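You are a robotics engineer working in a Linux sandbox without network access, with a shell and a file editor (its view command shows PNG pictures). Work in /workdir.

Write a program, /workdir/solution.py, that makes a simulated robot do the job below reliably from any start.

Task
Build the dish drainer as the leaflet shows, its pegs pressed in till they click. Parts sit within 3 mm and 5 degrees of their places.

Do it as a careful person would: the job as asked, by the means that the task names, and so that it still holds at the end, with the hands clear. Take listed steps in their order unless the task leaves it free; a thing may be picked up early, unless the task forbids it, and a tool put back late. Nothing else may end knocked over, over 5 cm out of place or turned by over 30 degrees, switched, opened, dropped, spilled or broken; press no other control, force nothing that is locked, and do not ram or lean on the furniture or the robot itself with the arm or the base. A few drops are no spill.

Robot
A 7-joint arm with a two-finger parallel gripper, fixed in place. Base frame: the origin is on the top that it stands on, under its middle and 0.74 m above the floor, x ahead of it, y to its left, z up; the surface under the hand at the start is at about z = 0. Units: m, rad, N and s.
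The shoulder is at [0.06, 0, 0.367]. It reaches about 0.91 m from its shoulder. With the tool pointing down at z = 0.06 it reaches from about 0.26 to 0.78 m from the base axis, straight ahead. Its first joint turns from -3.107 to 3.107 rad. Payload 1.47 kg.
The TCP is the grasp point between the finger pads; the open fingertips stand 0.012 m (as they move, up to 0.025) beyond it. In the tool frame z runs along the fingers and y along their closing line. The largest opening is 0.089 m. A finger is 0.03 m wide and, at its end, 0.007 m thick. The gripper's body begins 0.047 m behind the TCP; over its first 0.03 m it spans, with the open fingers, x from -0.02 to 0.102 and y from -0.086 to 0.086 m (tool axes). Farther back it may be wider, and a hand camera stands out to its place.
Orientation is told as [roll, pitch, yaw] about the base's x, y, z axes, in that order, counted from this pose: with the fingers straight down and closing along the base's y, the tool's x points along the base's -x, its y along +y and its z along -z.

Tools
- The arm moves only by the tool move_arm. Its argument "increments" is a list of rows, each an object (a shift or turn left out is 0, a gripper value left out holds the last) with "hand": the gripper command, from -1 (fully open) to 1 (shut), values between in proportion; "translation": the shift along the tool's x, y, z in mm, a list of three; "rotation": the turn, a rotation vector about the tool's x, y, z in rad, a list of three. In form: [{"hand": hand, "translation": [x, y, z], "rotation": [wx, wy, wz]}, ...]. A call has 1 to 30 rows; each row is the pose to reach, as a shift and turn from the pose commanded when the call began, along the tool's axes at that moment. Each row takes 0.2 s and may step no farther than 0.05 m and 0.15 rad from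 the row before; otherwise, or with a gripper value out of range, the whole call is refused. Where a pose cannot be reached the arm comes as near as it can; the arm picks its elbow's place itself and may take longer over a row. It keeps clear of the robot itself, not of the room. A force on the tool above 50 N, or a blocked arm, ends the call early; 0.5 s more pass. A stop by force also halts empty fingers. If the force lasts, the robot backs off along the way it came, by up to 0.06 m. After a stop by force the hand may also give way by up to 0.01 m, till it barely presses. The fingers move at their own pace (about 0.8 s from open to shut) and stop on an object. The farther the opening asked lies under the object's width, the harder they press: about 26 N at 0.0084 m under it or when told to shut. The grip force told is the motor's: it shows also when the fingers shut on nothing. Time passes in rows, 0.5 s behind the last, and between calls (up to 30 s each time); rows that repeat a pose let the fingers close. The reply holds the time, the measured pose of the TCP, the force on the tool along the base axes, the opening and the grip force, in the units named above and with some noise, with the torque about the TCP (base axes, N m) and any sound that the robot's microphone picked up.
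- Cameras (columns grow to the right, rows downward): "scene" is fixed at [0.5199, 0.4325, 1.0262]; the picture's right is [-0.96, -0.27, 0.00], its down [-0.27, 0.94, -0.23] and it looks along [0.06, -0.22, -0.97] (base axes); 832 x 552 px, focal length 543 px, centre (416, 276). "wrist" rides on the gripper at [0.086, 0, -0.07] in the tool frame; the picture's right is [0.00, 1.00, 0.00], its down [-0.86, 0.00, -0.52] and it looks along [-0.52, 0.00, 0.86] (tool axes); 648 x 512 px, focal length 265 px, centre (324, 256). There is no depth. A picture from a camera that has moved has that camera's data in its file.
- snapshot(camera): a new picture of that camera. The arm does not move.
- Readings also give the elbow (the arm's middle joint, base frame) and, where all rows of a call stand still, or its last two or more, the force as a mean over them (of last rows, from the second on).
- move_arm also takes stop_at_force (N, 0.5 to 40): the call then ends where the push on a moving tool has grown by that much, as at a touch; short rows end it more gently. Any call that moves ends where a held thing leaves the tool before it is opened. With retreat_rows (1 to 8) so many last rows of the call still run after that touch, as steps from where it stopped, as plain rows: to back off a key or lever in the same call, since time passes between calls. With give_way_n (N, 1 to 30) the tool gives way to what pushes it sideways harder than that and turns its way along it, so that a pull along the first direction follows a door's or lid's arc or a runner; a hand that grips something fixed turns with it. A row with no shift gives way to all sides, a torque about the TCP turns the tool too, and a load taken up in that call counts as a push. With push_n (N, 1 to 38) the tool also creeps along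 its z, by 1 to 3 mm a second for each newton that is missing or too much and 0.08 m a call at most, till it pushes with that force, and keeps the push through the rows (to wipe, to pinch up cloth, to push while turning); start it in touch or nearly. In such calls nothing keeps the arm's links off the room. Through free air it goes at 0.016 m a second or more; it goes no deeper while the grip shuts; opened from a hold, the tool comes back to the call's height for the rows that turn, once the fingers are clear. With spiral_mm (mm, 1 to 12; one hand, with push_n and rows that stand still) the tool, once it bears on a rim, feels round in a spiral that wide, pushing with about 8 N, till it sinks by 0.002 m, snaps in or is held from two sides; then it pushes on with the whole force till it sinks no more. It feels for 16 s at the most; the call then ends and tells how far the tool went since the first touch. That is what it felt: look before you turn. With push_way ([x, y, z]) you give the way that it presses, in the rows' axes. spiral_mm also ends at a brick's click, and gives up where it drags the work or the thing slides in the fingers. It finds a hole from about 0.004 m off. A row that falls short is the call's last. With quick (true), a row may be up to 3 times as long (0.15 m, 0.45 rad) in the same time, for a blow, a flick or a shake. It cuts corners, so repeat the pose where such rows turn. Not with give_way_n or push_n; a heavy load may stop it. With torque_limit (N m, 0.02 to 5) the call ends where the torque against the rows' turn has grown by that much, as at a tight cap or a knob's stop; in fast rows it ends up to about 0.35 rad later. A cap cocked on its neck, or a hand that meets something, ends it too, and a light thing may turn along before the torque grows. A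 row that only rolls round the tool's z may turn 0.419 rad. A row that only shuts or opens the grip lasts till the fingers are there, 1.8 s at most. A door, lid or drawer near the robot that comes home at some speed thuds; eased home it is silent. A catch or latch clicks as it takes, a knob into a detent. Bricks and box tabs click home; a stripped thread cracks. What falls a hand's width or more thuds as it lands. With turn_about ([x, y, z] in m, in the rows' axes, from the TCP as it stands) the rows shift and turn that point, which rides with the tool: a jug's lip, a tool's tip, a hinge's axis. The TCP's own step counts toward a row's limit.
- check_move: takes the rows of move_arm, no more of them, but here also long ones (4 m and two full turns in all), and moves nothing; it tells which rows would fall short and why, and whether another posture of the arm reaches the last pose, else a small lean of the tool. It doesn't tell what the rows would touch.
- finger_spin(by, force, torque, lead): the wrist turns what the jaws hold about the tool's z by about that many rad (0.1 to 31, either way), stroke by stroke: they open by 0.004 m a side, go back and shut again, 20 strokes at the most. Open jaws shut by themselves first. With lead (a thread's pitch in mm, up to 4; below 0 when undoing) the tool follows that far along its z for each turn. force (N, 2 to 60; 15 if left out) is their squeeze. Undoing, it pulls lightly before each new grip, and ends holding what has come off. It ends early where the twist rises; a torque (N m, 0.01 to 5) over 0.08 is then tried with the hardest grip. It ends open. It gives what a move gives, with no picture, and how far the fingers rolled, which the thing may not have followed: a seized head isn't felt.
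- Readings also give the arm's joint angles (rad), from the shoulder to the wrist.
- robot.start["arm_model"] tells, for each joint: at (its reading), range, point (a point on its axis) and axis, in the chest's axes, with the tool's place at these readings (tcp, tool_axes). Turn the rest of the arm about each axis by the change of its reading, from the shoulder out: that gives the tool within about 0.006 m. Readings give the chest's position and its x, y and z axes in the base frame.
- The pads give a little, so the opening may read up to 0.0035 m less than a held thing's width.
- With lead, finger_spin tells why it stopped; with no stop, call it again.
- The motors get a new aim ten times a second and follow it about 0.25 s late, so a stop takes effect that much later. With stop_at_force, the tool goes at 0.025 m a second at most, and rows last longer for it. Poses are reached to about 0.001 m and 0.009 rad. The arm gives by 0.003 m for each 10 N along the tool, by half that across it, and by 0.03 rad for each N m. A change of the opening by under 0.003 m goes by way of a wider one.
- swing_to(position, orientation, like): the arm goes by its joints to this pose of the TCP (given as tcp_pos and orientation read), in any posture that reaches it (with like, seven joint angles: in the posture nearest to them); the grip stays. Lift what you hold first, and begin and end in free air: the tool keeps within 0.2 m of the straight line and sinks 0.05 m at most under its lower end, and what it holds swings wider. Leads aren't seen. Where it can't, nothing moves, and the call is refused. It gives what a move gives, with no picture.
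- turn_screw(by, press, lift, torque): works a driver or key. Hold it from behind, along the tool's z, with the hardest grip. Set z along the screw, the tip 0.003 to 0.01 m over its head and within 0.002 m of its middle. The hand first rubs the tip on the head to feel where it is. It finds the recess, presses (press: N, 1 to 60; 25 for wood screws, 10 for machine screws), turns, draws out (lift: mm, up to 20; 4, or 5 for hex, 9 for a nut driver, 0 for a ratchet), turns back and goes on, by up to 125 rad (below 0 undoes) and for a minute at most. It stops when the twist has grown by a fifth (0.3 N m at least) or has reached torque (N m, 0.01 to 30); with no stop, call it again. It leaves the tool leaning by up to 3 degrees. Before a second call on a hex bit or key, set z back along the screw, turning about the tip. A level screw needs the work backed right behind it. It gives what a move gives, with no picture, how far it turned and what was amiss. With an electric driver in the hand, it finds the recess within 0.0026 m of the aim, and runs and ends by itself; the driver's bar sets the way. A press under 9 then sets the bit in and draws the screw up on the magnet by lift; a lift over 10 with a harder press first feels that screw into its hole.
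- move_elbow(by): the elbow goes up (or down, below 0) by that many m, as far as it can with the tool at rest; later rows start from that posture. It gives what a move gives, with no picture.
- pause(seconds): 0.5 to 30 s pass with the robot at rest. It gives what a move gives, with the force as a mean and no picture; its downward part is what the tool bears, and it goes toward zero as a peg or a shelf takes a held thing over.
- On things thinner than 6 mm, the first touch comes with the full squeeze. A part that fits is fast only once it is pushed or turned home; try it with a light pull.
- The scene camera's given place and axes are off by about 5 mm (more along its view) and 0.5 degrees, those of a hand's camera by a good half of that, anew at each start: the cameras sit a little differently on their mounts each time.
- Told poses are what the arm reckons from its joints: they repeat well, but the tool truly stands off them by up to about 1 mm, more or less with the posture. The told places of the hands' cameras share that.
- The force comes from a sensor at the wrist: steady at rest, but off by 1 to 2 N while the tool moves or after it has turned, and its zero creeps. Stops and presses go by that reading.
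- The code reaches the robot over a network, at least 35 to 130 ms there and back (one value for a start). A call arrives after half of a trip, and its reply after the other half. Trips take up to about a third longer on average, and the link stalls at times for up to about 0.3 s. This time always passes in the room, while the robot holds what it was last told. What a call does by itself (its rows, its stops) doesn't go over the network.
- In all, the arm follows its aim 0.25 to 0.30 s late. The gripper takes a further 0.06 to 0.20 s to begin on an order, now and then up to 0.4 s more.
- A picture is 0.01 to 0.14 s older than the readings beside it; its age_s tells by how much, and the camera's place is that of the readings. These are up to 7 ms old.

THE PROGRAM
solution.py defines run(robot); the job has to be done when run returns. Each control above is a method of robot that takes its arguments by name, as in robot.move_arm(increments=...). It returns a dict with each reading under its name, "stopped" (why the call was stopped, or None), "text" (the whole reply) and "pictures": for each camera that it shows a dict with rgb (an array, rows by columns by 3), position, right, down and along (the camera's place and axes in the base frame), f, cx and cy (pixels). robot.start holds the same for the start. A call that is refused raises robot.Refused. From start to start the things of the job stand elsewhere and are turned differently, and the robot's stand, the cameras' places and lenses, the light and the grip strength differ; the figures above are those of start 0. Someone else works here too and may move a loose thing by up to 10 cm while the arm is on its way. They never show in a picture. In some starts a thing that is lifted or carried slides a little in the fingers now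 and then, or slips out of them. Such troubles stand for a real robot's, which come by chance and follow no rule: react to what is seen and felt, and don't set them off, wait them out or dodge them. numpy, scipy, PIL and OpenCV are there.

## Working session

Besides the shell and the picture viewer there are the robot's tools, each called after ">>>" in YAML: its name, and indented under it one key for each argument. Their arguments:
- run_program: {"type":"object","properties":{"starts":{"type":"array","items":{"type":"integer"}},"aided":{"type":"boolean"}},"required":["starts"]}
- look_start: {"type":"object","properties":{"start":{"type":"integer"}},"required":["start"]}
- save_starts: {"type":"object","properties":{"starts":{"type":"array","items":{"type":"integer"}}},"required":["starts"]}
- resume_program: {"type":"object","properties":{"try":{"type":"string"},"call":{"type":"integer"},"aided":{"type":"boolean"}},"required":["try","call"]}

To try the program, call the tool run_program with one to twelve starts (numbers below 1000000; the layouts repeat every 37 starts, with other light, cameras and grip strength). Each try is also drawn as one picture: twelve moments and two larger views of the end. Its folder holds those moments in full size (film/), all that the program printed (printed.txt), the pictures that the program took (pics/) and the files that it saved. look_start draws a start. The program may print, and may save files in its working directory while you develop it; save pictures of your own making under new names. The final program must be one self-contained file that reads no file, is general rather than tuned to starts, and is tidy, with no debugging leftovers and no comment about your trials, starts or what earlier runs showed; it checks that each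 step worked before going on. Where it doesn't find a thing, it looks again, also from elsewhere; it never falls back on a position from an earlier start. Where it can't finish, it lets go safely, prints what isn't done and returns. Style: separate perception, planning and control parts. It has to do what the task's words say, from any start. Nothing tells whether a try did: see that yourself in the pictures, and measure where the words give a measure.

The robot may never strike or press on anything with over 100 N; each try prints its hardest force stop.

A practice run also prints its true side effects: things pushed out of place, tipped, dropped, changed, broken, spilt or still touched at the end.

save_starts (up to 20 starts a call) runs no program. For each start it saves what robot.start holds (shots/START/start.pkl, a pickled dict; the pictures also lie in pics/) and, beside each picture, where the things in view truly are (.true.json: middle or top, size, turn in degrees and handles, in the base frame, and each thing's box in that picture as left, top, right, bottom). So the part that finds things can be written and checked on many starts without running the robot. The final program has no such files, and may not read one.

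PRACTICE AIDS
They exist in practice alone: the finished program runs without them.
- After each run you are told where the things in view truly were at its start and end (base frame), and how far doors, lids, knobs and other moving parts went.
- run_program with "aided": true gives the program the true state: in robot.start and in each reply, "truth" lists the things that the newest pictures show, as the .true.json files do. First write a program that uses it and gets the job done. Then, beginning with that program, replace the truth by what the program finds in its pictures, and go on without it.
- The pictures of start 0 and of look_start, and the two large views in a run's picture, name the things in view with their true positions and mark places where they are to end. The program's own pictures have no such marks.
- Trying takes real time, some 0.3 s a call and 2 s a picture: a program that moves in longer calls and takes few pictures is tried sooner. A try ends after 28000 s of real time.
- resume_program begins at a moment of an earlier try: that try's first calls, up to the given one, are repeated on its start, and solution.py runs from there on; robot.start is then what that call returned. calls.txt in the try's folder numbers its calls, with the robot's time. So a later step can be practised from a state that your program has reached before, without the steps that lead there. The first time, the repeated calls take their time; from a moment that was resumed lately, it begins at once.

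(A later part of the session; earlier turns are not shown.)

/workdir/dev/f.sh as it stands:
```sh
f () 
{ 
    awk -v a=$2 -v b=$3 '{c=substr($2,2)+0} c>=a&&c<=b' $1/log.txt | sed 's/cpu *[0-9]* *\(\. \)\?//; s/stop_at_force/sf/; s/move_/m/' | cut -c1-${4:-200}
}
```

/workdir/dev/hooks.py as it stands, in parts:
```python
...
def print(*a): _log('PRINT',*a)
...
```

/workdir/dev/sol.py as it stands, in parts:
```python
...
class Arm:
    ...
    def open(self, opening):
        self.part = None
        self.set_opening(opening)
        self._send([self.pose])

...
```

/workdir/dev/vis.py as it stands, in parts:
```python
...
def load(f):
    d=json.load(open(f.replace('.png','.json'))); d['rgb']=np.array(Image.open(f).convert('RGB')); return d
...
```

```bash
cd /workdir/dev; cat > bm.py <<'E'
"""when did the base move"""
import sys,glob,pickle
for d in sorted(glob.glob(f'/workdir/runs/{sys.argv[1]}_*'),key=lambda d:int(d.split('start')[1])):
    raw=pickle.load(open(d+'/dump.pkl','rb'))[0]; last=None; out=[]; lc=0
    for x in raw:
        for t in x['truth']:
            if t['name']=='drainer base':
                c=t['centre']
                if last and max(abs(c[0]-last[0]),abs(c[1]-last[1]))>0.0015: out.append('c%d-%d(%d,%d)'%(lc,x['call'],round((c[0]-last[0])*1000),round((c[1]-last[1])*1000))); last=c
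                last=last or c; lc=x['call']
    print(d.split('_')[-1],*out[:7])
E
python3 bm.py 010; cd ../runs; . ../dev/f.sh; f 010_start7 108 117; echo; f 010_start24 132 141; echo; f 010_start12 66 76; echo; f 010_start12 184 193
```

```text
start0
start1 c180-186(0,-2) c192-202(-1,-2)
start2
start3 c116-127(-3,-1)
start5 c34-44(-2,0) c136-147(-7,-1)
start6 c115-121(-20,-4)
start7 c112-123(-8,-1)
start8
start12 c188-199(-71,-5) c317-323(97,-4) c323-330(10,3)
start22
start24 c136-147(-6,0)
start27
162.1 c108 base 0.53 [530.2, 29.8, 22.1] [0.0, 0.0, -0.0]
162.1 c108 REFIT e21 check_placed fin 0.75 d [0.3, -0.4, -0.6] [0.4, -0.4, -0.0] err [-0.5, -0.9, -1.8] tilt 0.5/0
162.1 c108 PLAN e22 fin [838.0, 46.0, 46.0] hold [0.0, 0.0, 73.0] depth 21 cant -12 open 22 pick (270, [-1.0, -15.0]) place (270, [0.0, 0.0])
164.6 c109 m 1  [0.6186, -0.0003, 0.1619] F [-0.1, 0.1, -0.1] w 0.0219 0.0 q3 0.04
166.5 c110 swing 0  [0.8232, 0.0476, 0.161] F [-0.1, -0.1, 0.4] w 0.0219 0.1 q3 0.031
167.4 c111 m 1  [0.8248, 0.0464, 0.1307] F [0.7, 0.0, 1.6] w 0.0219 0.0 q3 0.024
167.4 c112 REFIT e23 take fin 0.66 d [-2.8, -1.1, -0.5] [0.4, 2.9, 0.1] err [-0.6, -0.5, -2.2] tilt 0.8/0
168.8 c113 m 2  [0.8251, 0.0454, 0.1099] F [0.2, -0.1, 0.2] w 0.0219 0.0 q3 0.04
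170.5 c114 m 5 {'sf': 10} [0.8304, 0.0449, 0.0883] F [-0.2, 0.1, 0.2] w 0.0219 0.1 q3 0.021
171.8 c115 m 1  [0.8271, 0.0447, 0.0878] F [-2.3, 0.3, 0.5] w 0.0073 24.8 q3 0.024
173.7 c116 m 6 {'sf': 35} [0.8221, 0.0434, 0.0894] F [5.8, 0.5, -14.5] w 0.0059 24.2 q3 -0.023
177.3 c117 m 14  [0.6117, -0.0001, 0.1567] F [-0.4, -0.1, -0.4] w 0.0059 24.2 q3 -0.026
177.3 c117 PRINT fins: the arm fell short of its aim

190.9 c132 base 0.57 [530.1, -20.5, 22.4] [0.0, 0.0, -0.0]
190.9 c132 REFIT e23 check_placed fin 0.62 d [0.0, 0.4, -1.8] [-0.1, -0.3, -0.2] err [-1.0, 0.5, -2.6] tilt 0.4/0
190.9 c132 PLAN e24 fin [839.0, -5.0, 47.0] hold [0.0, 0.0, 73.0] depth 21 cant 12 open 22 pick (90, [-1.0, -16.0]) place (90, [0.0, 0.0])
193.5 c133 m 1  [0.6206, -0.0491, 0.1627] F [-0.1, 0.1, 0.0] w 0.0218 0.1 q3 -0.024
195.2 c134 swing 0  [0.8214, -0.0037, 0.1625] F [0.2, 0.2, -0.1] w 0.0218 0.0 q3 -0.019
196.9 c135 m 1  [0.8235, -0.0041, 0.1285] F [-0.1, 0.5, 0.0] w 0.0218 0.0 q3 -0.017
196.9 c136 REFIT e25 take fin 0.71 d [-2.6, 0.5, -0.3] [0.2, 4.2, 0.2] err [-0.1, 0.7, -1.1] tilt 0.5/0
198.9 c137 m 2  [0.8262, -0.0038, 0.1141] F [0.0, 0.4, 0.0] w 0.0218 0.1 q3 -0.019
200.9 c138 m 6 {'sf': 10} [0.8321, -0.0038, 0.0878] F [0.1, 0.2, -0.4] w 0.0218 0.0 q3 -0.03
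202.1 c139 m 1  [0.8283, -0.0042, 0.0879] F [-4.7, 0.1, 1.0] w 0.0074 22.9 q3 -0.03
204.0 c140 m 6 {'sf': 35} [0.823, -0.0037, 0.0893] F [4.0, 0.1, -13.3] w 0.0062 22.1 q3 -0.016
207.5 c141 m 14  [0.6119, -0.0521, 0.1563] F [0.2, -0.4, -0.6] w 0.0059 22.5 q3 -0.047
207.5 c141 PRINT fins: the arm fell short of its aim

 98.6 c66 m 1  [0.5493, 0.0293, 0.2025] F [-0.2, 0.2, 0.0] w 0.0888 0.0 q3 0.044
101.6 c67 swing 0  [0.5498, -0.0203, 0.2016] F [0.1, 0.0, -0.4] w 0.0888 0.0 q3 -0.028
101.6 c68 base 0.68 [529.7, -20.2, 22.4] [0.0, 0.0, -0.0]
101.6 c68 FOUND e8 {}
101.6 c68 peg 0.79 [314.0, 131.0, 53.0] err [0.2, -0.5, -1.0] tilt 0.5/0
101.6 c68 peg 0.83 [256.0, 132.0, 53.0] err [0.3, -0.4, -1.1] tilt 0.4/0
101.6 c68 peg 0.73 [372.0, 131.0, 53.0] err [0.1, -0.6, -1.0] tilt 0.4/0
101.6 c68 peg 0.76 [430.0, 132.0, 53.0] err [0.0, -0.4, -1.1] tilt 0.3/0
101.6 c68 peg 0.77 [198.0, 132.0, 53.0] err [-0.0, -0.4, -1.1] tilt 0.3/0
101.6 c68 pot 0.81 [198.0, -45.0, 55.0] err [-0.3, -0.2, -0.5] tilt 0.8/0
101.6 c68 fin 0.80 [734.0, -5.0, 47.0] err [-0.2, -0.4, -0.7] tilt 0.2/0
101.6 c68 fin 0.81 [768.0, -5.0, 47.0] err [0.0, -0.4, -0.6] tilt 0.4/0
101.6 c68 fin 0.82 [802.0, -5.0, 47.0] err [-0.1, -0.4, -1.0] tilt 0.3/0
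101.6 c68 fin 0.83 [836.0, -5.0, 48.0] err [-0.2, -0.2, -0.5] tilt 0.3/0
101.6 c68 fin 0.86 [870.0, -5.0, 47.0] err [-0.1, -0.2, -0.7] tilt 0.4/0
101.6 c68 rail 0.76 [570.0, -92.0, 37.0] err [0.3, 0.1, -0.3] tilt 0.1/0
101.6 c68 rail 0.74 [336.0, -18.0, 22.0] err [-0.0, 0.0, -0.2] tilt 1.1/0
101.6 c68 FOUND e9 {}
101.6 c68 PLAN e10 rail [336.0, -18.0, 22.0] hold [0.0, 0.0, 31.0] depth 22 cant 0 open 38 pick (90, [-0.0, 1.0]) place (180, [0.0, 0.0])
108.0 c69 m 1  [0.5499, -0.0203, 0.2019] F [0.2, -0.1, -0.1] w 0.0376 0.0 q3 -0.026
110.5 c70 swing 0  [0.3363, -0.0178, 0.2014] F [0.0, 0.0, -0.1] w 0.0376 0.1 q3 0.031
112.0 c71 m 4  [0.337, -0.0183, 0.0791] F [0.1, 0.1, -0.1] w 0.0376 0.1 q3 0.038
112.0 c72 REFIT e11 take rail 0.81 d [-0.3, -0.1, -0.2] [-0.5, 0.1, -0.1] err [-0.3, -0.1, -0.4] tilt 0.6/0
113.3 c73 m 2  [0.3361, -0.0181, 0.0663] F [0.1, 0.0, 0.0] w 0.0376 0.1 q3 0.007
115.1 c74 m 6 {'sf': 10} [0.3366, -0.018, 0.0389] F [-0.2, -0.2, -0.3] w 0.0376 0.0 q3 -0.023
116.3 c75 m 1  [0.3365, -0.0179, 0.039] F [0.2, 0.1, -0.4] w 0.0221 27.6 q3 -0.023
118.1 c76 m 6 {'sf': 35} [0.3362, -0.0178, 0.0665] F [0.1, 0.1, -0.1] w 0.0172 1.6 q3 0.014
118.1 c76 PRINT rails: it slipped out of the fingers

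264.6 c184 base 0.53 [530.1, -20.6, 22.6] [0.0, 0.0, -0.1]
264.6 c184 REFIT e33 check_placed fin 0.71 d [0.2, 0.8, -0.9] [-0.0, -0.3, -0.3] err [0.1, -0.0, -1.7] tilt 0.3/0
264.6 c184 PLAN e34 fin [870.0, -5.0, 48.0] hold [0.0, 0.0, 79.0] depth 15 cant 23 open 24 pick (90, [-1.0, -23.0]) place (90, [0.0, 0.0])
267.4 c185 m 1  [0.6523, -0.052, 0.1587] F [0.1, -0.1, -0.1] w 0.0241 0.1 q3 0.007
269.0 c186 swing 0  [0.8507, -0.0035, 0.1591] F [0.4, 0.1, 0.0] w 0.0241 0.1 q3 -0.014
270.6 c187 m 1  [0.8508, -0.0053, 0.1267] F [0.1, 0.0, 0.1] w 0.0241 0.1 q3 -0.021
270.6 c188 REFIT e35 take fin 0.70 d [0.6, 0.5, -2.6] [1.5, 0.2, 0.5] err [0.5, 0.3, -2.3] tilt 1.0/0
272.6 c189 m 2  [0.8551, -0.006, 0.1113] F [0.1, 0.2, 0.1] w 0.0241 0.0 q3 0.014
274.3 c190 m 5 {'sf': 10} [0.8633, -0.0055, 0.0922] F [0.1, -0.2, 0.2] w 0.0241 0.1 q3 0.012
275.5 c191 m 1  [0.8607, -0.0053, 0.0922] F [-6.3, -0.3, 2.3] w 0.0112 27.6 q3 0.009
277.3 c192 m 6 {'sf': 35} [0.8548, -0.0052, 0.0938] F [5.2, 0.0, -14.2] w 0.0092 28.4 q3 0.009
280.9 c193 m 14  [0.6439, -0.0514, 0.1612] F [0.3, 0.1, -0.3] w 0.0059 27.6 q3 0.0
280.9 c193 PRINT fins: the arm fell short of its aim
```

```bash
cd /workdir/runs; . ../dev/f.sh; for s in 0 1 2 3 5 8 22 27 24 7; do grep -A12 'PLAN e[0-9]* fin' 010_start$s/log.txt | awk -v s=$s '/PLAN e[0-9]* fin/{p=1;match($0,/fin \[[0-9]*/);x=substr($0,RSTART+5,RLENGTH-5);match($0,/depth.*open/);g=substr($0,RSTART,RLENGTH-5)} /REFIT.*take/{match($0,/err.*tilt/);e=substr($0,RSTART,RLENGTH-5)} /move_ 1  .* w 0.0[01][0-9]* [12][0-9]\./{if(p==1){match($0,/F \[.*q3/);c=substr($0,RSTART,RLENGTH-3);p=2}} /stop_at_force.: 35/{if(p==2&&x>790){match($0,/F \[.*q3/);print s,x,g,e,"|",c,"|",substr($0,RSTART,RLENGTH-3)};p=0}' | head -4; done; f 010_start8 99 101; f 010_start3 151 153;  f 010_start5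 188 190
```

```text
0 802 depth 21 cant -8 err [-0.1, -0.1, -1.0] | F [-4.7, -0.1, 2.2] w 0.0064 25.2 | F [-0.3, 0.0, -0.6] w 0.0061 25.2
0 835 depth 15 cant -16 err [-0.0, -0.1, -0.3] | F [-4.3, -0.2, 1.5] w 0.0088 26.1 | F [-0.5, 0.4, -0.6] w 0.0061 24.8
0 869 depth 15 cant -29 err [0.2, 0.0, -0.4] | F [-4.3, -0.5, 2.2] w 0.012 26.2 | F [-0.1, 0.0, -0.1] w 0.0061 25.1
1 803 depth 21 cant -8 err [-1.6, 0.3, -2.5] | F [-4.8, 0.0, 1.5] w 0.0064 27.7 | F [0.1, -0.1, -0.4] w 0.006 27.5
1 837 depth 15 cant -16 err [0.3, 0.1, -2.1] | F [-4.9, -0.5, 2.2] w 0.0092 28.1 | F [-0.2, 0.2, -1.1] w 0.006 27.5
1 871 depth 15 cant -26 err [1.5, -0.3, -2.0] | F [-5.2, -0.4, 2.6] w 0.0124 27.6 | F [-0.1, -0.1, -1.1] w 0.006 27.1
2 801 depth 21 cant 8 err [-1.6, -0.2, -0.6] | F [-4.9, 0.2, 2.1] w 0.0065 25.1 | F [-0.3, -0.1, -0.7] w 0.0061 25.6
2 835 depth 15 cant 16 err [-0.7, -0.0, -0.1] | F [-3.6, 0.2, 1.7] w 0.0087 25.8 | F [-0.1, -0.1, -0.3] w 0.0061 25.3
2 869 depth 15 cant 23 err [-1.4, -0.3, -0.5] | F [-3.5, 0.2, 1.4] w 0.0104 25.9 | F [-0.4, -0.1, -0.6] w 0.0061 25.7
3 802 depth 21 cant -8 err [0.6, -0.4, -0.6] | F [-8.0, -0.5, 3.2] w 0.0068 27.5 | F [-0.2, 0.0, -1.0] w 0.006 26.9
3 839 depth 21 cant -12 err [0.7, -0.4, -1.2] | F [-4.0, 0.1, 1.2] w 0.0072 28.2 | F [0.5, -0.3, 5.2] w 0.006 26.8
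3 867 depth 15 cant -23 err [0.4, -0.4, -1.1] | F [-4.7, -0.3, 2.2] w 0.0112 28.1 | F [-0.1, 0.0, 0.1] w 0.0 22.7
3 867 depth 15 cant -23 err [1.2, -0.1, -0.8] | F [-4.7, -0.3, 1.9] w 0.0112 27.9 | F [0.2, 0.2, -0.3] w 0.006 27.2
5 802 depth 21 cant -8 err [-0.6, -0.5, -1.1] | F [-5.9, 0.1, 2.9] w 0.0065 20.3 | F [0.2, 0.2, -0.5] w 0.0061 20.6
5 838 depth 21 cant -12 err [1.2, -0.7, -1.1] | F [-4.9, -0.1, 2.3] w 0.008 21.1 | F [6.2, -0.3, -14.5] w 0.0065 20.2
5 868 depth 15 cant -23 err [0.4, 0.1, -0.5] | F [-3.4, -0.4, 1.7] w 0.011 20.5 | F [0.4, 0.0, -0.4] w 0.0 17.6
5 863 depth 15 cant -20 err [1.0, 0.2, -1.1] | F [-4.4, 0.7, 0.3] w 0.0103 20.8 | F [-0.1, 0.0, -0.3] w 0.0061 19.9
8 801 depth 21 cant -8 err [0.1, -0.2, -0.8] | F [-8.9, -0.7, 3.0] w 0.0068 27.1 | F [0.1, 0.1, -0.2] w 0.0061 26.7
8 813 depth 15 cant -12 err [-0.1, 0.5, -1.2] | F [0.0, 0.5, -0.3] w 0.0061 27.5 | F [0.0, -0.3, -0.2] w 0.0061 27.1
8 836 depth 15 cant -16 err [-0.4, 0.1, -1.0] | F [-4.6, -0.1, 1.9] w 0.0091 27.9 | F [-0.3, -0.2, -0.4] w 0.0061 27.6
8 869 depth 15 cant -26 err [0.0, 0.0, -1.5] | F [-5.2, -0.8, 1.9] w 0.0122 27.8 | F [0.4, -0.1, -0.2] w 0.0061 27.5
22 803 depth 15 cant -8 err [-0.9, -0.3, 0.0] | F [-4.1, -0.3, 2.1] w 0.0064 26.4 | F [0.0, -0.3, -0.7] w 0.0059 25.9
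22 839 depth 15 cant -16 err [0.6, -0.6, -0.8] | F [-4.7, -0.3, 2.0] w 0.0087 27.8 | F [0.0, -0.6, -0.4] w 0.0059 26.0
22 871 depth 15 cant -29 err [0.9, -0.9, -0.9] | F [-4.9, -0.7, 2.3] w 0.0129 27.3 | F [0.2, 0.5, -0.6] w 0.0059 25.9
27 802 depth 21 cant -8 err [0.6, -1.9, -0.9] | F [-5.9, -0.4, 2.2] w 0.0072 20.8 | F [-0.2, 0.1, -0.7] w 0.006 20.5
27 836 depth 15 cant -16 err [0.9, -0.8, -1.4] | F [-2.6, -0.4, 1.4] w 0.0092 21.0 | F [-0.3, -0.1, -0.9] w 0.006 20.3
27 870 depth 15 cant -26 err [-0.2, -1.9, -1.7] | F [-3.5, 0.0, 1.6] w 0.012 20.9 | F [-0.2, 0.2, -0.4] w 0.006 20.5
24 802 depth 21 cant 8 err [-0.1, 0.2, -0.6] | F [-6.4, 0.1, 2.4] w 0.0066 22.6 | F [0.2, -0.2, -0.7] w 0.0059 22.7
24 839 depth 21 cant 12 err [-0.1, 0.7, -1.1] | F [-4.7, 0.1, 1.0] w 0.0074 22.9 | F [4.0, 0.1, -13.3] w 0.0062 22.1
24 867 depth 15 cant 29 err [0.8, 0.3, -3.0] | F [-3.8, 0.1, 1.9] w 0.0133 23.1 | F [0.1, 0.3, -0.7] w 0.0059 21.9
7 802 depth 21 cant -8 err [-0.2, -0.2, -0.7] | F [-6.7, -0.1, 1.9] w 0.0065 24.1 | F [0.0, 0.0, -0.8] w 0.0059 24.4
7 838 depth 21 cant -12 err [-0.6, -0.5, -2.2] | F [-2.3, 0.3, 0.5] w 0.0073 24.8 | F [5.8, 0.5, -14.5] w 0.0059 24.2
7 865 depth 15 cant -26 err [1.5, 2.0, -1.3] | F [-5.4, -0.1, 2.1] w 0.0116 24.8 | F [0.0, 0.0, -0.8] w 0.0059 24.1
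150.2 c99 m 1  [0.7961, 0.0947, 0.0891] F [-8.9, -0.7, 3.0] w 0.0068 27.1 q3 0.019
152.1 c100 m 6 {'sf': 35} [0.7992, 0.0947, 0.1164] F [0.1, 0.1, -0.2] w 0.0061 26.7 q3 0.021
154.2 c101 m 13  [0.7364, 0.0819, 0.15] F [0.0, -0.9, 0.4] w 0.0 22.5 q3 0.037 stopped in row 7: the held thing left the tool
154.2 c101 PRINT fins: it slipped out of the fingers
229.6 c151 m 5 {'sf': 10} [0.8607, 0.0435, 0.0937] F [-0.4, 0.2, 0.1] w 0.0237 0.1 q3 0.005
230.8 c152 m 1  [0.8585, 0.0438, 0.0942] F [-4.7, -0.3, 2.2] w 0.0112 28.1 q3 0.007
233.0 c153 m 6 {'sf': 35} [0.8604, 0.044, 0.1215] F [-0.1, 0.0, 0.1] w 0.0 22.7 q3 0.009 stopped in row 6: the held thing left the tool
233.0 c153 PRINT fins: it slipped out of the fingers
324.5 c188 m 4 {'sf': 10} [0.8565, 0.0435, 0.095] F [0.2, -0.3, 0.2] w 0.0239 0.0 q3 0.024
325.8 c189 m 1  [0.8552, 0.0435, 0.0952] F [-3.4, -0.4, 1.7] w 0.011 20.5 q3 0.024
327.7 c190 m 6 {'sf': 35} [0.8563, 0.043, 0.1228] F [0.4, 0.0, -0.4] w 0.0 17.6 q3 0.028
327.7 c190 PRINT fins: it slipped out of the fingers
```

```bash
cd /workdir; ls; ls src dev runs | head -100; wc -l src/*.py; cat src/00_head.py src/10_kit.py
```

```text
dev
pics
runs
shots
solution.py
src
start0
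dev:
__pycache__
bm.py
build.py
dv.py
exp1.py
exp2.py
f.sh
hooks.py
kin.py
lib0.py
mont.py
py
sm.py
sol.py
vis.py

runs:
003_start0
004_start0
005_start0
006_start0
007_start1
007_start10
007_start11
007_start12
007_start13
007_start14
007_start16
007_start3
007_start4
007_start5
007_start8
007_start9
008_start15
008_start2
008_start20
008_start24
008_start27
008_start28
008_start43
008_start7
009_start0
010_start0
010_start1
010_start12
010_start2
010_start22
010_start24
010_start27
010_start3
010_start5
010_start6
010_start7
010_start8

src:
00_head.py
10_kit.py
15_hand.py
20_vision.py
25_search.py
28_scene.py
40_plan.py
60_control.py
80_job.py
  103 src/00_head.py
  215 src/10_kit.py
   27 src/15_hand.py
  205 src/20_vision.py
  151 src/25_search.py
  140 src/28_scene.py
  283 src/40_plan.py
  123 src/60_control.py
  231 src/80_job.py
 1478 total
"""Builds the dish drainer: rails on their studs, fins in the slots, pot in its ring, pegs clicked home.

The file has five parts: geometry, the kit (shapes and seats of the parts), perception (fits
those shapes to pictures of the wrist camera), planning (grasps and paths) and control.
"""
import functools
import itertools
import math

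import cv2
import numpy as np
from scipy.spatial.transform import Rotation

# ======================================================================================
# Geometry: poses are 4 x 4 matrices, lengths are in m
# ======================================================================================

MM = 0.001
DEG = math.pi / 180
X, Y, Z = np.eye(3)
FINGERS_DOWN = np.diag([-1.0, 1.0, -1.0])


def unit(v):
    return v / np.maximum(np.linalg.norm(v, axis=-1, keepdims=True), 1e-12)


def turn(rotvec):
    return Rotation.from_rotvec(rotvec).as_matrix()


def rotvec_of(rotation):
    return Rotation.from_matrix(rotation).as_rotvec()


def turn_between(a, b):
    """The smallest rotation that takes direction a to direction b."""
    axis = np.cross(a, b)
    return turn(unit(axis) * math.atan2(np.linalg.norm(axis), np.dot(a, b)))


def angle_between(a, b):
    return math.atan2(np.linalg.norm(np.cross(a, b)), np.dot(a, b))


def frame(position=(0, 0, 0), rotation=np.eye(3)):
    pose = np.eye(4)
    pose[:3, :3], pose[:3, 3] = rotation, position
    return pose


def inverse(pose):
    return frame(-pose[:3, :3].T @ pose[:3, 3], pose[:3, :3].T)


def apply(pose, points):
    return np.asarray(points) @ pose[:3, :3].T + pose[:3, 3]


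def shifted(pose, offset):
    return frame(pose[:3, 3] + offset, pose[:3, :3])


def turned(pose, rotation, pivot):
    return frame(pivot + rotation @ (pose[:3, 3] - pivot), rotation @ pose[:3, :3])


def box(x, y, z):
    """A box as its lower and upper corner, from three ranges in mm."""
    return np.sort(np.array([x, y, z], float), axis=1).T * MM


def box_distance(boxes, points):
    """Signed distance of each point from the nearest box."""
    out = np.maximum(boxes[:, None, 0] - points, points - boxes[:, None, 1])
    return (np.linalg.norm(np.maximum(out, 0), axis=2) + np.minimum(out.max(axis=2), 0)).min(axis=0)


def box_corners(boxes):
    return np.array([corner for low, high in boxes for corner in itertools.product(*zip(low, high))])


def box_skin(boxes, spacing):
    """Points on the surfaces of boxes."""
    skins = []
    for low, high in boxes:
        counts = np.ceil((high - low) / spacing).astype(int)
        index = np.indices(counts + 1).reshape(3, -1).T
        index = index[((index == 0) | (index == counts)).any(axis=1)]
        skins.append(low + index / counts * (high - low))
    return np.concatenate(skins)


def boxes_block(boxes, eye, points, shrink):
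    """Tells for each point whether a box, made smaller by shrink, stands between it and the eye."""
    span = points - eye
    span = np.where(np.abs(span) < 1e-9, 1e-9, span)
    low = (boxes[:, None, 0] + shrink - eye) / span
    high = (boxes[:, None, 1] - shrink - eye) / span
    enter, leave = np.minimum(low, high).max(axis=2), np.maximum(low, high).min(axis=2)
    return ((enter < leave) & (enter < 1) & (leave > 0)).any(axis=0)


# ======================================================================================
# The kit: shapes (given in mm, z up as assembled) and where each part belongs on the base
# ======================================================================================

EDGE_SPACING = 4.0


def edge_rows(points, along, face_a, face_b, radius=0.0):
    """Edge samples: place, direction, the normals of the two faces, radius of a round side."""
    columns = [np.broadcast_to(c, points.shape) for c in (points * MM, along, face_a, face_b)]
    return np.column_stack(columns + [np.full(len(points), radius * MM)])


def line_edge(start, end, face_a, face_b, radius=0.0):
    start, end = np.array(start, float), np.array(end, float)
    count = round(np.linalg.norm(end - start) / EDGE_SPACING)
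    share = (np.arange(count)[:, None] + 0.5) / max(count, 1)
    return edge_rows(start + share * (end - start), unit(end - start), face_a, face_b, radius)


def circle_edge(x, y, z, radius, face=Z, wall=False):
    """A circle on a face; with wall it also shows from the side, as the rim of a cylinder."""
    count = max(12, round(2 * math.pi * radius / EDGE_SPACING))
    angles = np.arange(count) * 2 * math.pi / count
    out = np.column_stack([np.cos(angles), np.sin(angles), np.zeros(count)])
    return edge_rows(np.array([x, y, z]) + radius * out, np.cross(Z, out), face, out if wall else face)


def round_sides(x, y, low, high, radius):
    """The two outlines of an upright cylinder, which move round it with the eye."""
    return np.vstack([line_edge((x, y, low), (x, y, high), 0 * Z, 0 * Z, r) for r in (radius, -radius)])


def prism_edges(outline, u, v, low, high):
    """Edges of an anticlockwise outline in the plane (u, v), drawn out along u x v."""
    w = np.cross(u, v)
    corners = np.array(outline, float) @ np.array([u, v])
    ahead = np.roll(corners, -1, axis=0)
    walls = np.cross(unit(ahead - corners), w)
    rows = []
    for i, (start, end) in enumerate(zip(corners, ahead)):
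        rows += [line_edge(start + h * w, end + h * w, side * w, walls[i]) for h, side in ((low, -1), (high, 1))]
        if np.cross(walls[i - 1], walls[i]) @ w > 0.5:
            rows.append(line_edge(start + low * w, start + high * w, walls[i - 1], walls[i]))
    return np.vstack(rows)


def arc(x, y, radius, first, last):
    steps = max(2, round(radius * abs(last - first) * DEG / EDGE_SPACING))
    return [(x + radius * math.cos(a), y + radius * math.sin(a)) for a in np.linspace(first, last, steps + 1) * DEG]


def round_boxes(x, y, low, high, radius):
    """Three crossed boxes that fill a cylinder."""
    return [box((x - a * radius, x + a * radius), (y - b * radius, y + b * radius), (low, high))
            for a, b in ((0.96, 0.3), (0.71, 0.71), (0.3, 0.96))]


class Shape:
    """What a thing looks like (edges, coloured spots) and what room it takes (boxes).

    The first spot is the one that searches go by; rests are the ways in which it can lie;
    small boxes can be bumped into but hide nothing.
    """

    def __init__(self, name, boxes, edges=(), spots=(), symmetry=1, rests=(), small=()):
        self.name, self.symmetry = name, symmetry
        self.boxes = np.array(boxes)
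        self.skin = box_skin([*boxes, *small], 5 * MM)
        self.bounds = np.array([[self.skin.min(axis=0), self.skin.max(axis=0)]])
        self.middle = self.bounds[0].mean(axis=0)
        self.edges = np.vstack(edges) if len(edges) else None
        self.spots = np.array([spot[1:] for spot in spots], float).reshape(-1, 3) * MM
        self.colours = np.array([spot[0] for spot in spots], int)
        self.rests = [turn(rotvec) for rotvec in rests]


TEAL, WOOD, WHITE = range(3)
ROUND = 0
UPRIGHT = 0 * Z

BOARD_THICKNESS = 8 * MM
BASE_THICKNESS = 15
SOCKETS = [(x, 74) for x in (116, 58, 0, -58, -116)]
SOCKET_HEIGHT = 16
RING = (-110, -40)
RING_HEIGHT = 10
RAIL_ROWS = (-71, 9)
RAIL_MIDDLE = 40
STUD_OFFSET = 92
STUD_HEIGHT = 12
SLOTS = (-68, -34, 0, 34, 68)
SLOT_FLOOR = 12


def base_shape():
    outline = [point for quarter, (x, y) in enumerate(((1, 1), (-1, 1), (-1, -1), (1, -1)))
               for point in arc(148.6 * x, 98.7 * y, 3, 90 * quarter, 90 * quarter + 90)]
    edges = [prism_edges(outline, X, Y, -BASE_THICKNESS, -1.2), circle_edge(*RING, RING_HEIGHT, 33.9),
             circle_edge(*RING, RING_HEIGHT - 2, 29.6)]
    boxes = [box((-152, 152), (-102, 102), (-BASE_THICKNESS, -0.6))]
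    for x, y in SOCKETS:
        edges += [circle_edge(x, y, SOCKET_HEIGHT, 11.9), circle_edge(x, y, SOCKET_HEIGHT - 1.3, 7.3)]
        boxes += round_boxes(x, y, -2, SOCKET_HEIGHT - 1.3, 12)
    small = [box((x - 3, x + 3), (y - 3, y + 3), (0, RING_HEIGHT)) for x, y in arc(*RING, 32, 0, 360)[::2]]
    small += [box((x - 4, x + 4), (y - 4, y + 4), (0, STUD_HEIGHT)) for y in RAIL_ROWS
              for x in (RAIL_MIDDLE - STUD_OFFSET, RAIL_MIDDLE + STUD_OFFSET)]
    spots = [(WHITE, x, y, 0) for x in (0, -70, 70, -140, 140) for y in (0, -45, 45, -93, 95)]
    return Shape("base", boxes, edges, spots, rests=[UPRIGHT], small=small)


def rail_shape():
    outline = [(-104, 0), (104, 0), (104, 12), (82.8, 12), (82.8, 28)]
    for x in SLOTS[::-1]:
        outline += [(x + 5, 28), (x + 3.2, 26.2), (x + 3.2, 12), (x - 3.2, 12), (x - 3.2, 26.2), (x - 5, 28)]
    outline += [(-82.8, 28), (-82.8, 12), (-104, 12)]
    edges = [prism_edges(outline, X, Z, -11, 11)]
    edges += [circle_edge(x, 0, z, 4.4, face) for x in (-STUD_OFFSET, STUD_OFFSET) for z, face in ((12, Z), (0, -Z))]
    walls = [-82.8] + [x + side for x in SLOTS for side in (-3.4, 3.4)] + [82.8]
    boxes = [box((-104, 104), (-11, 11), (0, 12))] + [box(walls[i:i + 2], (-11, 11), (10, 28)) for i in range(0, 12, 2)]
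    spots = [(WOOD, x, 0, 7) for x in (0, -51, 51, -100, 100)] + [(WOOD, x, 0, 21) for x in (-77, -51, -17, 17, 51, 77)]
    return Shape("rail", boxes, edges, spots, 2, [UPRIGHT, X * 90 * DEG, X * 180 * DEG])


def fin_shape():
    outline = [(-62, 0), (-28.3, 0), (-28.3, -5), (-25.3, -8), (25.3, -8), (28.3, -5), (28.3, 0), (62, 0)]
    outline += arc(46, 53.5, 16, 0, 90) + arc(-32, 39.5, 30, 90, 180)
    boxes = [box((-3, 3), span, heights) for span, heights in
             (((-62, 62), (0, 44)), ((-54, 60), (0, 60)), ((-37, 49), (0, 69.5)), ((-28, 28), (-8, 2)))]
    spots = [(TEAL, 0, y, z) for y in (0, -23, 25, -46, 51) for z in (42, 22, 60)]
    return Shape("fin", boxes, [prism_edges(outline, Y, Z, -2.9, 2.9)], spots, 1, [UPRIGHT, Y * 90 * DEG, -Y * 90 * DEG])


def pot_shape():
    edges = [circle_edge(0, 0, 95, 29, wall=True), circle_edge(0, 0, 95, 26), circle_edge(0, 0, 0, 29, -Z, wall=True),
             round_sides(0, 0, 0, 95, 29.1)]
    spots = [(TEAL, x, y, z) for x, y in ((0, 0), (22, 0), (0, 22), (-22, 0), (0, -22)) for z in (48, 15, 82)]
    return Shape("pot", round_boxes(0, 0, 0, 95, 29), edges, spots, ROUND, [UPRIGHT, X * 90 * DEG])


def peg_shape():
    edges = [round_sides(0, 0, 2, 75, 6.9), round_sides(0, 0, 75, 88, 7.8), circle_edge(0, 0, 92, 3.9, wall=True),
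             circle_edge(0, 0, 88, 7.8, wall=True), circle_edge(0, 0, 75, 7.8, -Z, wall=True), circle_edge(0, 0, 1, 6.5, -Z, wall=True)]
    spots = [(TEAL, 0, 0, z) for z in (84, 81, 87)] + [(WOOD, 0, 0, z) for z in (25, 40, 55)]
    boxes = round_boxes(0, 0, 0, 75, 7) + round_boxes(0, 0, 75, 90, 7.8)
    return Shape("peg", boxes, edges, spots, ROUND, [UPRIGHT, X * 90 * DEG])


BASE, RAIL, FIN, POT, PEG = base_shape(), rail_shape(), fin_shape(), pot_shape(), peg_shape()


COMB = Shape("comb", [box((-13, 13), (side * 33, side * 51), (-9, 15)) for side in (-1, 1)])
PEG_HOLDER = Shape("peg holder", round_boxes(0, 0, 0, 14, 12))
HOLDERS = {FIN: COMB, PEG: PEG_HOLDER}
STEPS = {RAIL: 2, FIN: 5, POT: 1, PEG: 5}


class Seat:
    """A part's place in the base's frame; entry is how far above it the part first meets its guide."""

    def __init__(self, shape, place, entry):
        self.shape, self.pose, self.entry = shape, frame(np.array(place) * MM), entry * MM


SEATS = ([Seat(RAIL, (RAIL_MIDDLE, y, 0), STUD_HEIGHT) for y in RAIL_ROWS]
         + [Seat(FIN, (RAIL_MIDDLE + x, sum(RAIL_ROWS) / 2, SLOT_FLOOR), 16) for x in SLOTS]
         + [Seat(POT, (*RING, 0), RING_HEIGHT)]
         + [Seat(PEG, (x, y, 0.5), SOCKET_HEIGHT) for x, y in SOCKETS])


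class Body:
    """A shape at a pose in the robot's base frame."""

    def __init__(self, shape, pose):
        self.shape, self.pose = shape, pose

    @property
    def middle(self):
        return apply(self.pose, self.shape.middle)

    def skin(self):
        return apply(self.pose, self.shape.skin)

    def distance(self, points):
        return box_distance(self.shape.boxes, apply(inverse(self.pose), points))

    def hides(self, eye, points, shrink):
        back = inverse(self.pose)
        eye, points = apply(back, eye), apply(back, points)
        hidden = boxes_block(self.shape.bounds, eye, points, min(shrink, 0))
        if hidden.any():
            hidden[hidden] = boxes_block(self.shape.boxes, eye, points[hidden], shrink)
        return hidden

    def overlaps(self, other):
        return (other.distance(self.skin()) < 0.5 * MM).mean() > 0.25


def nearest_twin(shape, pose, like):
    """Of the poses in which a shape looks just as in this one, the one turned most like another."""
    own = pose[:3, :3].T @ like[:3, :3]
    spin = math.atan2(own[1, 0] - own[0, 1], own[0, 0] + own[1, 1])
    if shape.symmetry != ROUND:
        sector = 2 * math.pi / shape.symmetry
        spin = round(spin / sector) * sector
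    return pose @ frame(rotation=turn(Z * spin))


def misfit(body, pose):
    """How far a body is off a pose: the shift of its middle in that pose's axes, and the angle."""
    off = inverse(nearest_twin(body.shape, pose, body.pose)) @ body.pose
    shift = pose[:3, :3].T @ (body.middle - apply(pose, body.shape.middle))
    return shift, np.linalg.norm(rotvec_of(off[:3, :3]))
```

```bash
cd /workdir; cat src/15_hand.py src/20_vision.py
```

```text
FULL_OPENING = 0.0888


def fingertip_reach(opening):
    """How far the fingertips stand beyond the TCP; they swing forward as they close."""
    return math.sqrt(0.055 ** 2 - (opening / 2 - 0.009) ** 2) - 0.030


def finger_boxes(opening):
    """Pads, fingers and links in the tool frame."""
    half, tip = opening / 2 / MM, fingertip_reach(opening) / MM
    boxes = []
    for side in (-1, 1):
        boxes += [box((-16, 16), (side * half, side * (half + 7.5)), (tip - 11, tip)),
                  box((-16, 16), (side * half, side * (half + 12.5)), (tip - 45, tip - 10)),
                  box((-14, 14), (side * (half + 2), side * (half + 22)), (tip - 58, tip - 40)),
                  box((-9, 9), (side * (half + 2), side * (half + 36)), (-47, tip - 54)),
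                  box((-9, 9), (side * half, side * (54 + 0.72 * half)), (-60, -37))]
    return boxes


HOUSING = [box((-23, 23), (-55, 55), (-65, -47)), box((-38, 38), (-55, 55), (-160, -62)),
           box((-56, -30), (-19, 19), (-126, -87)), box((76, 112), (-16, 16), (-104, -64)),
           box((30, 105), (-14, 14), (-150, -90))]
WRIST = [box((-48, 48), (-48, 48), (-300, -160))]


# ======================================================================================
# Perception
# ======================================================================================

DIRECTIONS = 8


class View:
    """One picture of the wrist camera, with the maps that the searches and fits read."""

    def __init__(self, picture, tool, opening, mount):
        axes = np.column_stack([picture[key] for key in ("right", "down", "along")])
        self.told = frame(picture["position"], Rotation.from_matrix(axes).as_matrix())
        self.tool, self.mount = tool, mount
        self.f = float(picture["f"])
        self.centre = np.array([picture["cx"], picture["cy"]], float) - 0.5
        self.rgb = cv2.GaussianBlur(np.asarray(picture["rgb"], np.float32), (0, 0), 0.7)
        self.size = np.array(self.rgb.shape[1::-1])
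        self.tensor = self._edge_tensor()
        self.free = self._beside_hand(opening)
        self.colours = self._colour_maps()

    @property
    def pose(self):
        return self.told @ self.mount.error

    def project(self, points):
        """Pixels of points in the base frame, and the same points in the camera's frame."""
        local = apply(inverse(self.pose), points)
        return self.pixels(local), local

    def pixels(self, local):
        return local[..., :2] * (self.f / np.maximum(local[..., 2:], 0.005)) + self.centre

    def cells(self, pixels):
        """Flat indices of pixels into the maps; those outside land on the border, which isn't free."""
        u = np.clip(pixels[..., 0] + 0.5, 0, self.size[0] - 1).astype(np.int32)
        v = np.clip(pixels[..., 1] + 0.5, 0, self.size[1] - 1).astype(np.int32)
        return v * self.size[0] + u

    def _edge_tensor(self):
        dx = cv2.Scharr(self.rgb, cv2.CV_32F, 1, 0) / 32
        dy = cv2.Scharr(self.rgb, cv2.CV_32F, 0, 1) / 32
        level = cv2.GaussianBlur(self.rgb.mean(axis=2), (0, 0), 4) + 25
        return np.dstack([(dx * dx - dy * dy).mean(axis=2), 2 * (dx * dy).mean(axis=2), level])

    def _colour_maps(self):
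        """How teal, wooden and white each pixel looks, from 0 to 1, with the colour cast taken out."""
        rgb = self.rgb.reshape(-1, 3)
        some = rgb[self.free][::7]
        top = some.max(axis=1)
        greys = np.vstack([some[(np.ptp(some, axis=1) < 0.2 * top) & (top > 50) & (top < 245)], np.ones((50, 3))])
        red, green, blue = (rgb / np.median(greys / greys[:, 1:2], axis=0)).T
        teal = ramp((green - red) / (green + red + 20), 0.045, 0.13)
        wood = ramp((red - blue) / (red + blue + 20), 0.10, 0.19) * ramp(red - green, 0, 5)
        white = ramp(green / np.percentile(green, 97), 0.55, 0.75) * (1 - np.maximum(teal, wood))
        return np.array([teal, wood, white])

    def nearness(self):
        """For each of several directions, how near each pixel is to an edge that runs that way."""
        maps = []
        for angle in np.arange(DIRECTIONS) * 2 * math.pi / DIRECTIONS:
            across = -self.tensor[..., 0] * math.cos(angle) - self.tensor[..., 1] * math.sin(angle)
            aligned = ramp(across / (np.hypot(self.tensor[..., 0], self.tensor[..., 1]) + 1e-6), 0.6, 0.9)
            strength = edge_weight(np.sqrt(np.maximum(across, 0)) / self.tensor[..., 2]) * aligned
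            maps.append(cv2.GaussianBlur(cv2.dilate(strength, np.ones((3, 3), np.uint8)), (0, 0), 1.5).ravel())
        return np.array(maps, np.float32)

    def _beside_hand(self, opening):
        free = np.zeros(self.rgb.shape[:2], np.uint8)
        free[3:-3, 3:-3] = 1
        for part in finger_boxes(opening) + HOUSING[:2]:
            pixels, _ = self.project(apply(self.tool, box_corners([part])))
            cv2.fillConvexPoly(free, cv2.convexHull(np.clip(pixels, -4000, 4000).astype(np.int32)), 0)
        return cv2.erode(free, np.ones((5, 5), np.uint8)).ravel().astype(bool)

    def edges_across(self, pixels, normals, reach, keep=3):
        """The strongest edges within reach along each normal: offsets in pixels, and weights."""
        steps = np.arange(-reach - 1, reach + 1.1, 0.5)
        where = (pixels[:, None] + steps[:, None] * normals[:, None]).astype(np.float32)
        tensor = cv2.remap(self.tensor, where[..., 0], where[..., 1], cv2.INTER_CUBIC, borderMode=cv2.BORDER_REPLICATE)
        nx, ny = normals[:, :1], normals[:, 1:]
        slope = np.sqrt(np.maximum(tensor[..., 0] * (nx * nx - ny * ny) + tensor[..., 1] * 2 * nx * ny, 0))
        before, here, after = slope[:, :-2], slope[:, 1:-1], slope[:, 2:]
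        peak = (here > before) & (here >= after) & self.free[self.cells(where[:, 1:-1])]
        weight = np.where(peak, edge_weight(here / tensor[:, 1:-1, 2]), 0)
        offset = steps[1:-1] + 0.25 * (after - before) / np.maximum(2 * here - before - after, 1e-6)
        best = np.argsort(-weight, axis=1)[:, :keep]
        weight = np.take_along_axis(weight, best, 1)
        return np.where(weight > 0, np.take_along_axis(offset, best, 1), 0), weight


def ramp(values, low, high):
    return np.clip((values - low) / (high - low), 0, 1)


def edge_weight(contrast):
    """From 0 for grain and texture to 1 for a clear edge."""
    return contrast ** 3 / (contrast ** 3 + 0.03 ** 3)


class Mount:
    """How the wrist camera truly sits, relative to its told place."""

    def __init__(self):
        self.error = np.eye(4)


def outline_samples(shape, eyes, rows=slice(None)):
    """Edge points of a shape as seen from eyes (in its own frame), and whether they face them."""
    edges = shape.edges[rows]
    points, along, face_a, face_b, radius = edges[:, 0:3], edges[:, 3:6], edges[:, 6:9], edges[:, 9:12], edges[:, 12:]
    sight = eyes[..., None, :] - points
    facing = ((sight * face_a).sum(axis=-1) >= 0) | ((sight * face_b).sum(axis=-1) >= 0)
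    if radius.any():
        points = points + radius * unit(np.cross(along, sight))
    return np.broadcast_to(points, sight.shape), along, facing


class Trace:
    """The edges of a body that show in a view, paired with the picture's edges near them."""

    def __init__(self, body, view, others, reach):
        self.body, self.view = body, view
        eye = view.pose[:3, 3]
        points, along, facing = outline_samples(body.shape, apply(inverse(body.pose), eye))
        world = apply(body.pose, points)
        pixels, local = view.project(world)
        step = view.project(apply(body.pose, points + along * MM))[0] - pixels
        length = np.linalg.norm(step, axis=1)
        shows = facing & view.free[view.cells(pixels)] & (local[:, 2] > 0.02) & (length * local[:, 2] > 0.25 * MM * view.f)
        index = np.flatnonzero(shows)
        for blocker, shrink in [(body, 0.8 * MM)] + [(other, -0.5 * MM) for other in others]:
            index = index[~blocker.hides(eye, world[index], shrink)]
        self.index, self.points, self.pixels = index, points[index], pixels[index]
        self.normals = unit(step[index]) @ np.array([[0.0, 1.0], [-1.0, 0.0]])
        self.share = np.minimum(length[index] * EDGE_SPACING / 5, 1)
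        self.offsets, self.weights = np.zeros((2, 0, 1))
        if len(index):
            self.offsets, self.weights = view.edges_across(self.pixels, self.normals, reach)

    def support(self, blur=0.9):
        """How much of the outline lies on edges of the picture, and how much of it shows."""
        on_edge = (self.weights * np.exp(-0.5 * (self.offsets / blur) ** 2)).max(axis=1)
        return on_edge @ self.share, self.share.sum()

    def equations(self, blur):
        """Misses in pixels, their weights and their slopes by a shift and turn of body and camera."""
        view, camera = self.view, self.view.pose
        world = apply(self.body.pose, self.points)
        pixels, local = view.project(world)
        misses = ((pixels - self.pixels) * self.normals).sum(axis=1)[:, None] - self.offsets
        belief = self.weights * np.exp(-0.5 * (misses / blur) ** 2)
        belief /= belief.sum(axis=1, keepdims=True) + 0.25
        weight = belief.sum(axis=1)
        miss = (belief * misses).sum(axis=1) / np.maximum(weight, 1e-12)
        depth = local[:, 2:]
        slope = np.hstack([self.normals, -(self.normals * local[:, :2] / depth).sum(axis=1, keepdims=True)]) * view.f / depth
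        push = slope @ camera[:3, :3].T
        by_body = np.hstack([push, np.cross(world - self.body.middle, push)])
        return miss, weight * self.share, by_body, -np.hstack([slope, np.cross(local, slope)])


def freedom(shift, swing, axes=np.eye(3)):
    """How far a body may be from its guess: spreads in mm along and in degrees about the axes."""
    basis = np.zeros((6, 6))
    basis[:3, :3] = axes * np.multiply(shift, MM)
    basis[3:, 3:] = axes * np.multiply(swing, DEG)
    return basis


def fit(body, views, others, leeway, reach=6, mount=None):
    """Moves the body (and the camera's mount, if given) till its edges lie on those of the views."""
    basis = np.zeros((12, 12))
    basis[:6, :6] = leeway
    if mount:
        basis[6:, 6:] = freedom(3, 0.35)
    guess, pivot, state = body.pose, body.middle, np.zeros(12)
    seat = mount.error if mount else None
    blurs = [0.8, 0.8]
    while blurs[0] < reach / 2.5:
        blurs.insert(0, blurs[0] * 1.7)
    for blur in blurs:
        traces = [Trace(body, view, others, math.ceil(2.5 * blur)) for view in views]
        for _ in range(4):
            normal, right = np.eye(12), -state
            for trace in traces:
                miss, weight, by_body, by_camera = trace.equations(blur)
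                slopes = np.hstack([by_body, by_camera]) @ basis
                weighted = slopes.T * (weight / (1 + blur ** 2))
                normal, right = normal + weighted @ slopes, right - weighted @ miss
            state = state + np.linalg.solve(normal, right)
            change = basis @ state
            body.pose = shifted(turned(guess, turn(change[3:6]), pivot), change[:3])
            if mount:
                mount.error = seat @ frame(change[6:9], turn(change[9:]))


def edge_support(body, views, others):
    """The share of the body's visible outline that lies on edges of the pictures."""
    found, shown = np.sum([Trace(body, view, others, 3).support() for view in views], axis=0)
    return found / (shown + 5)
```

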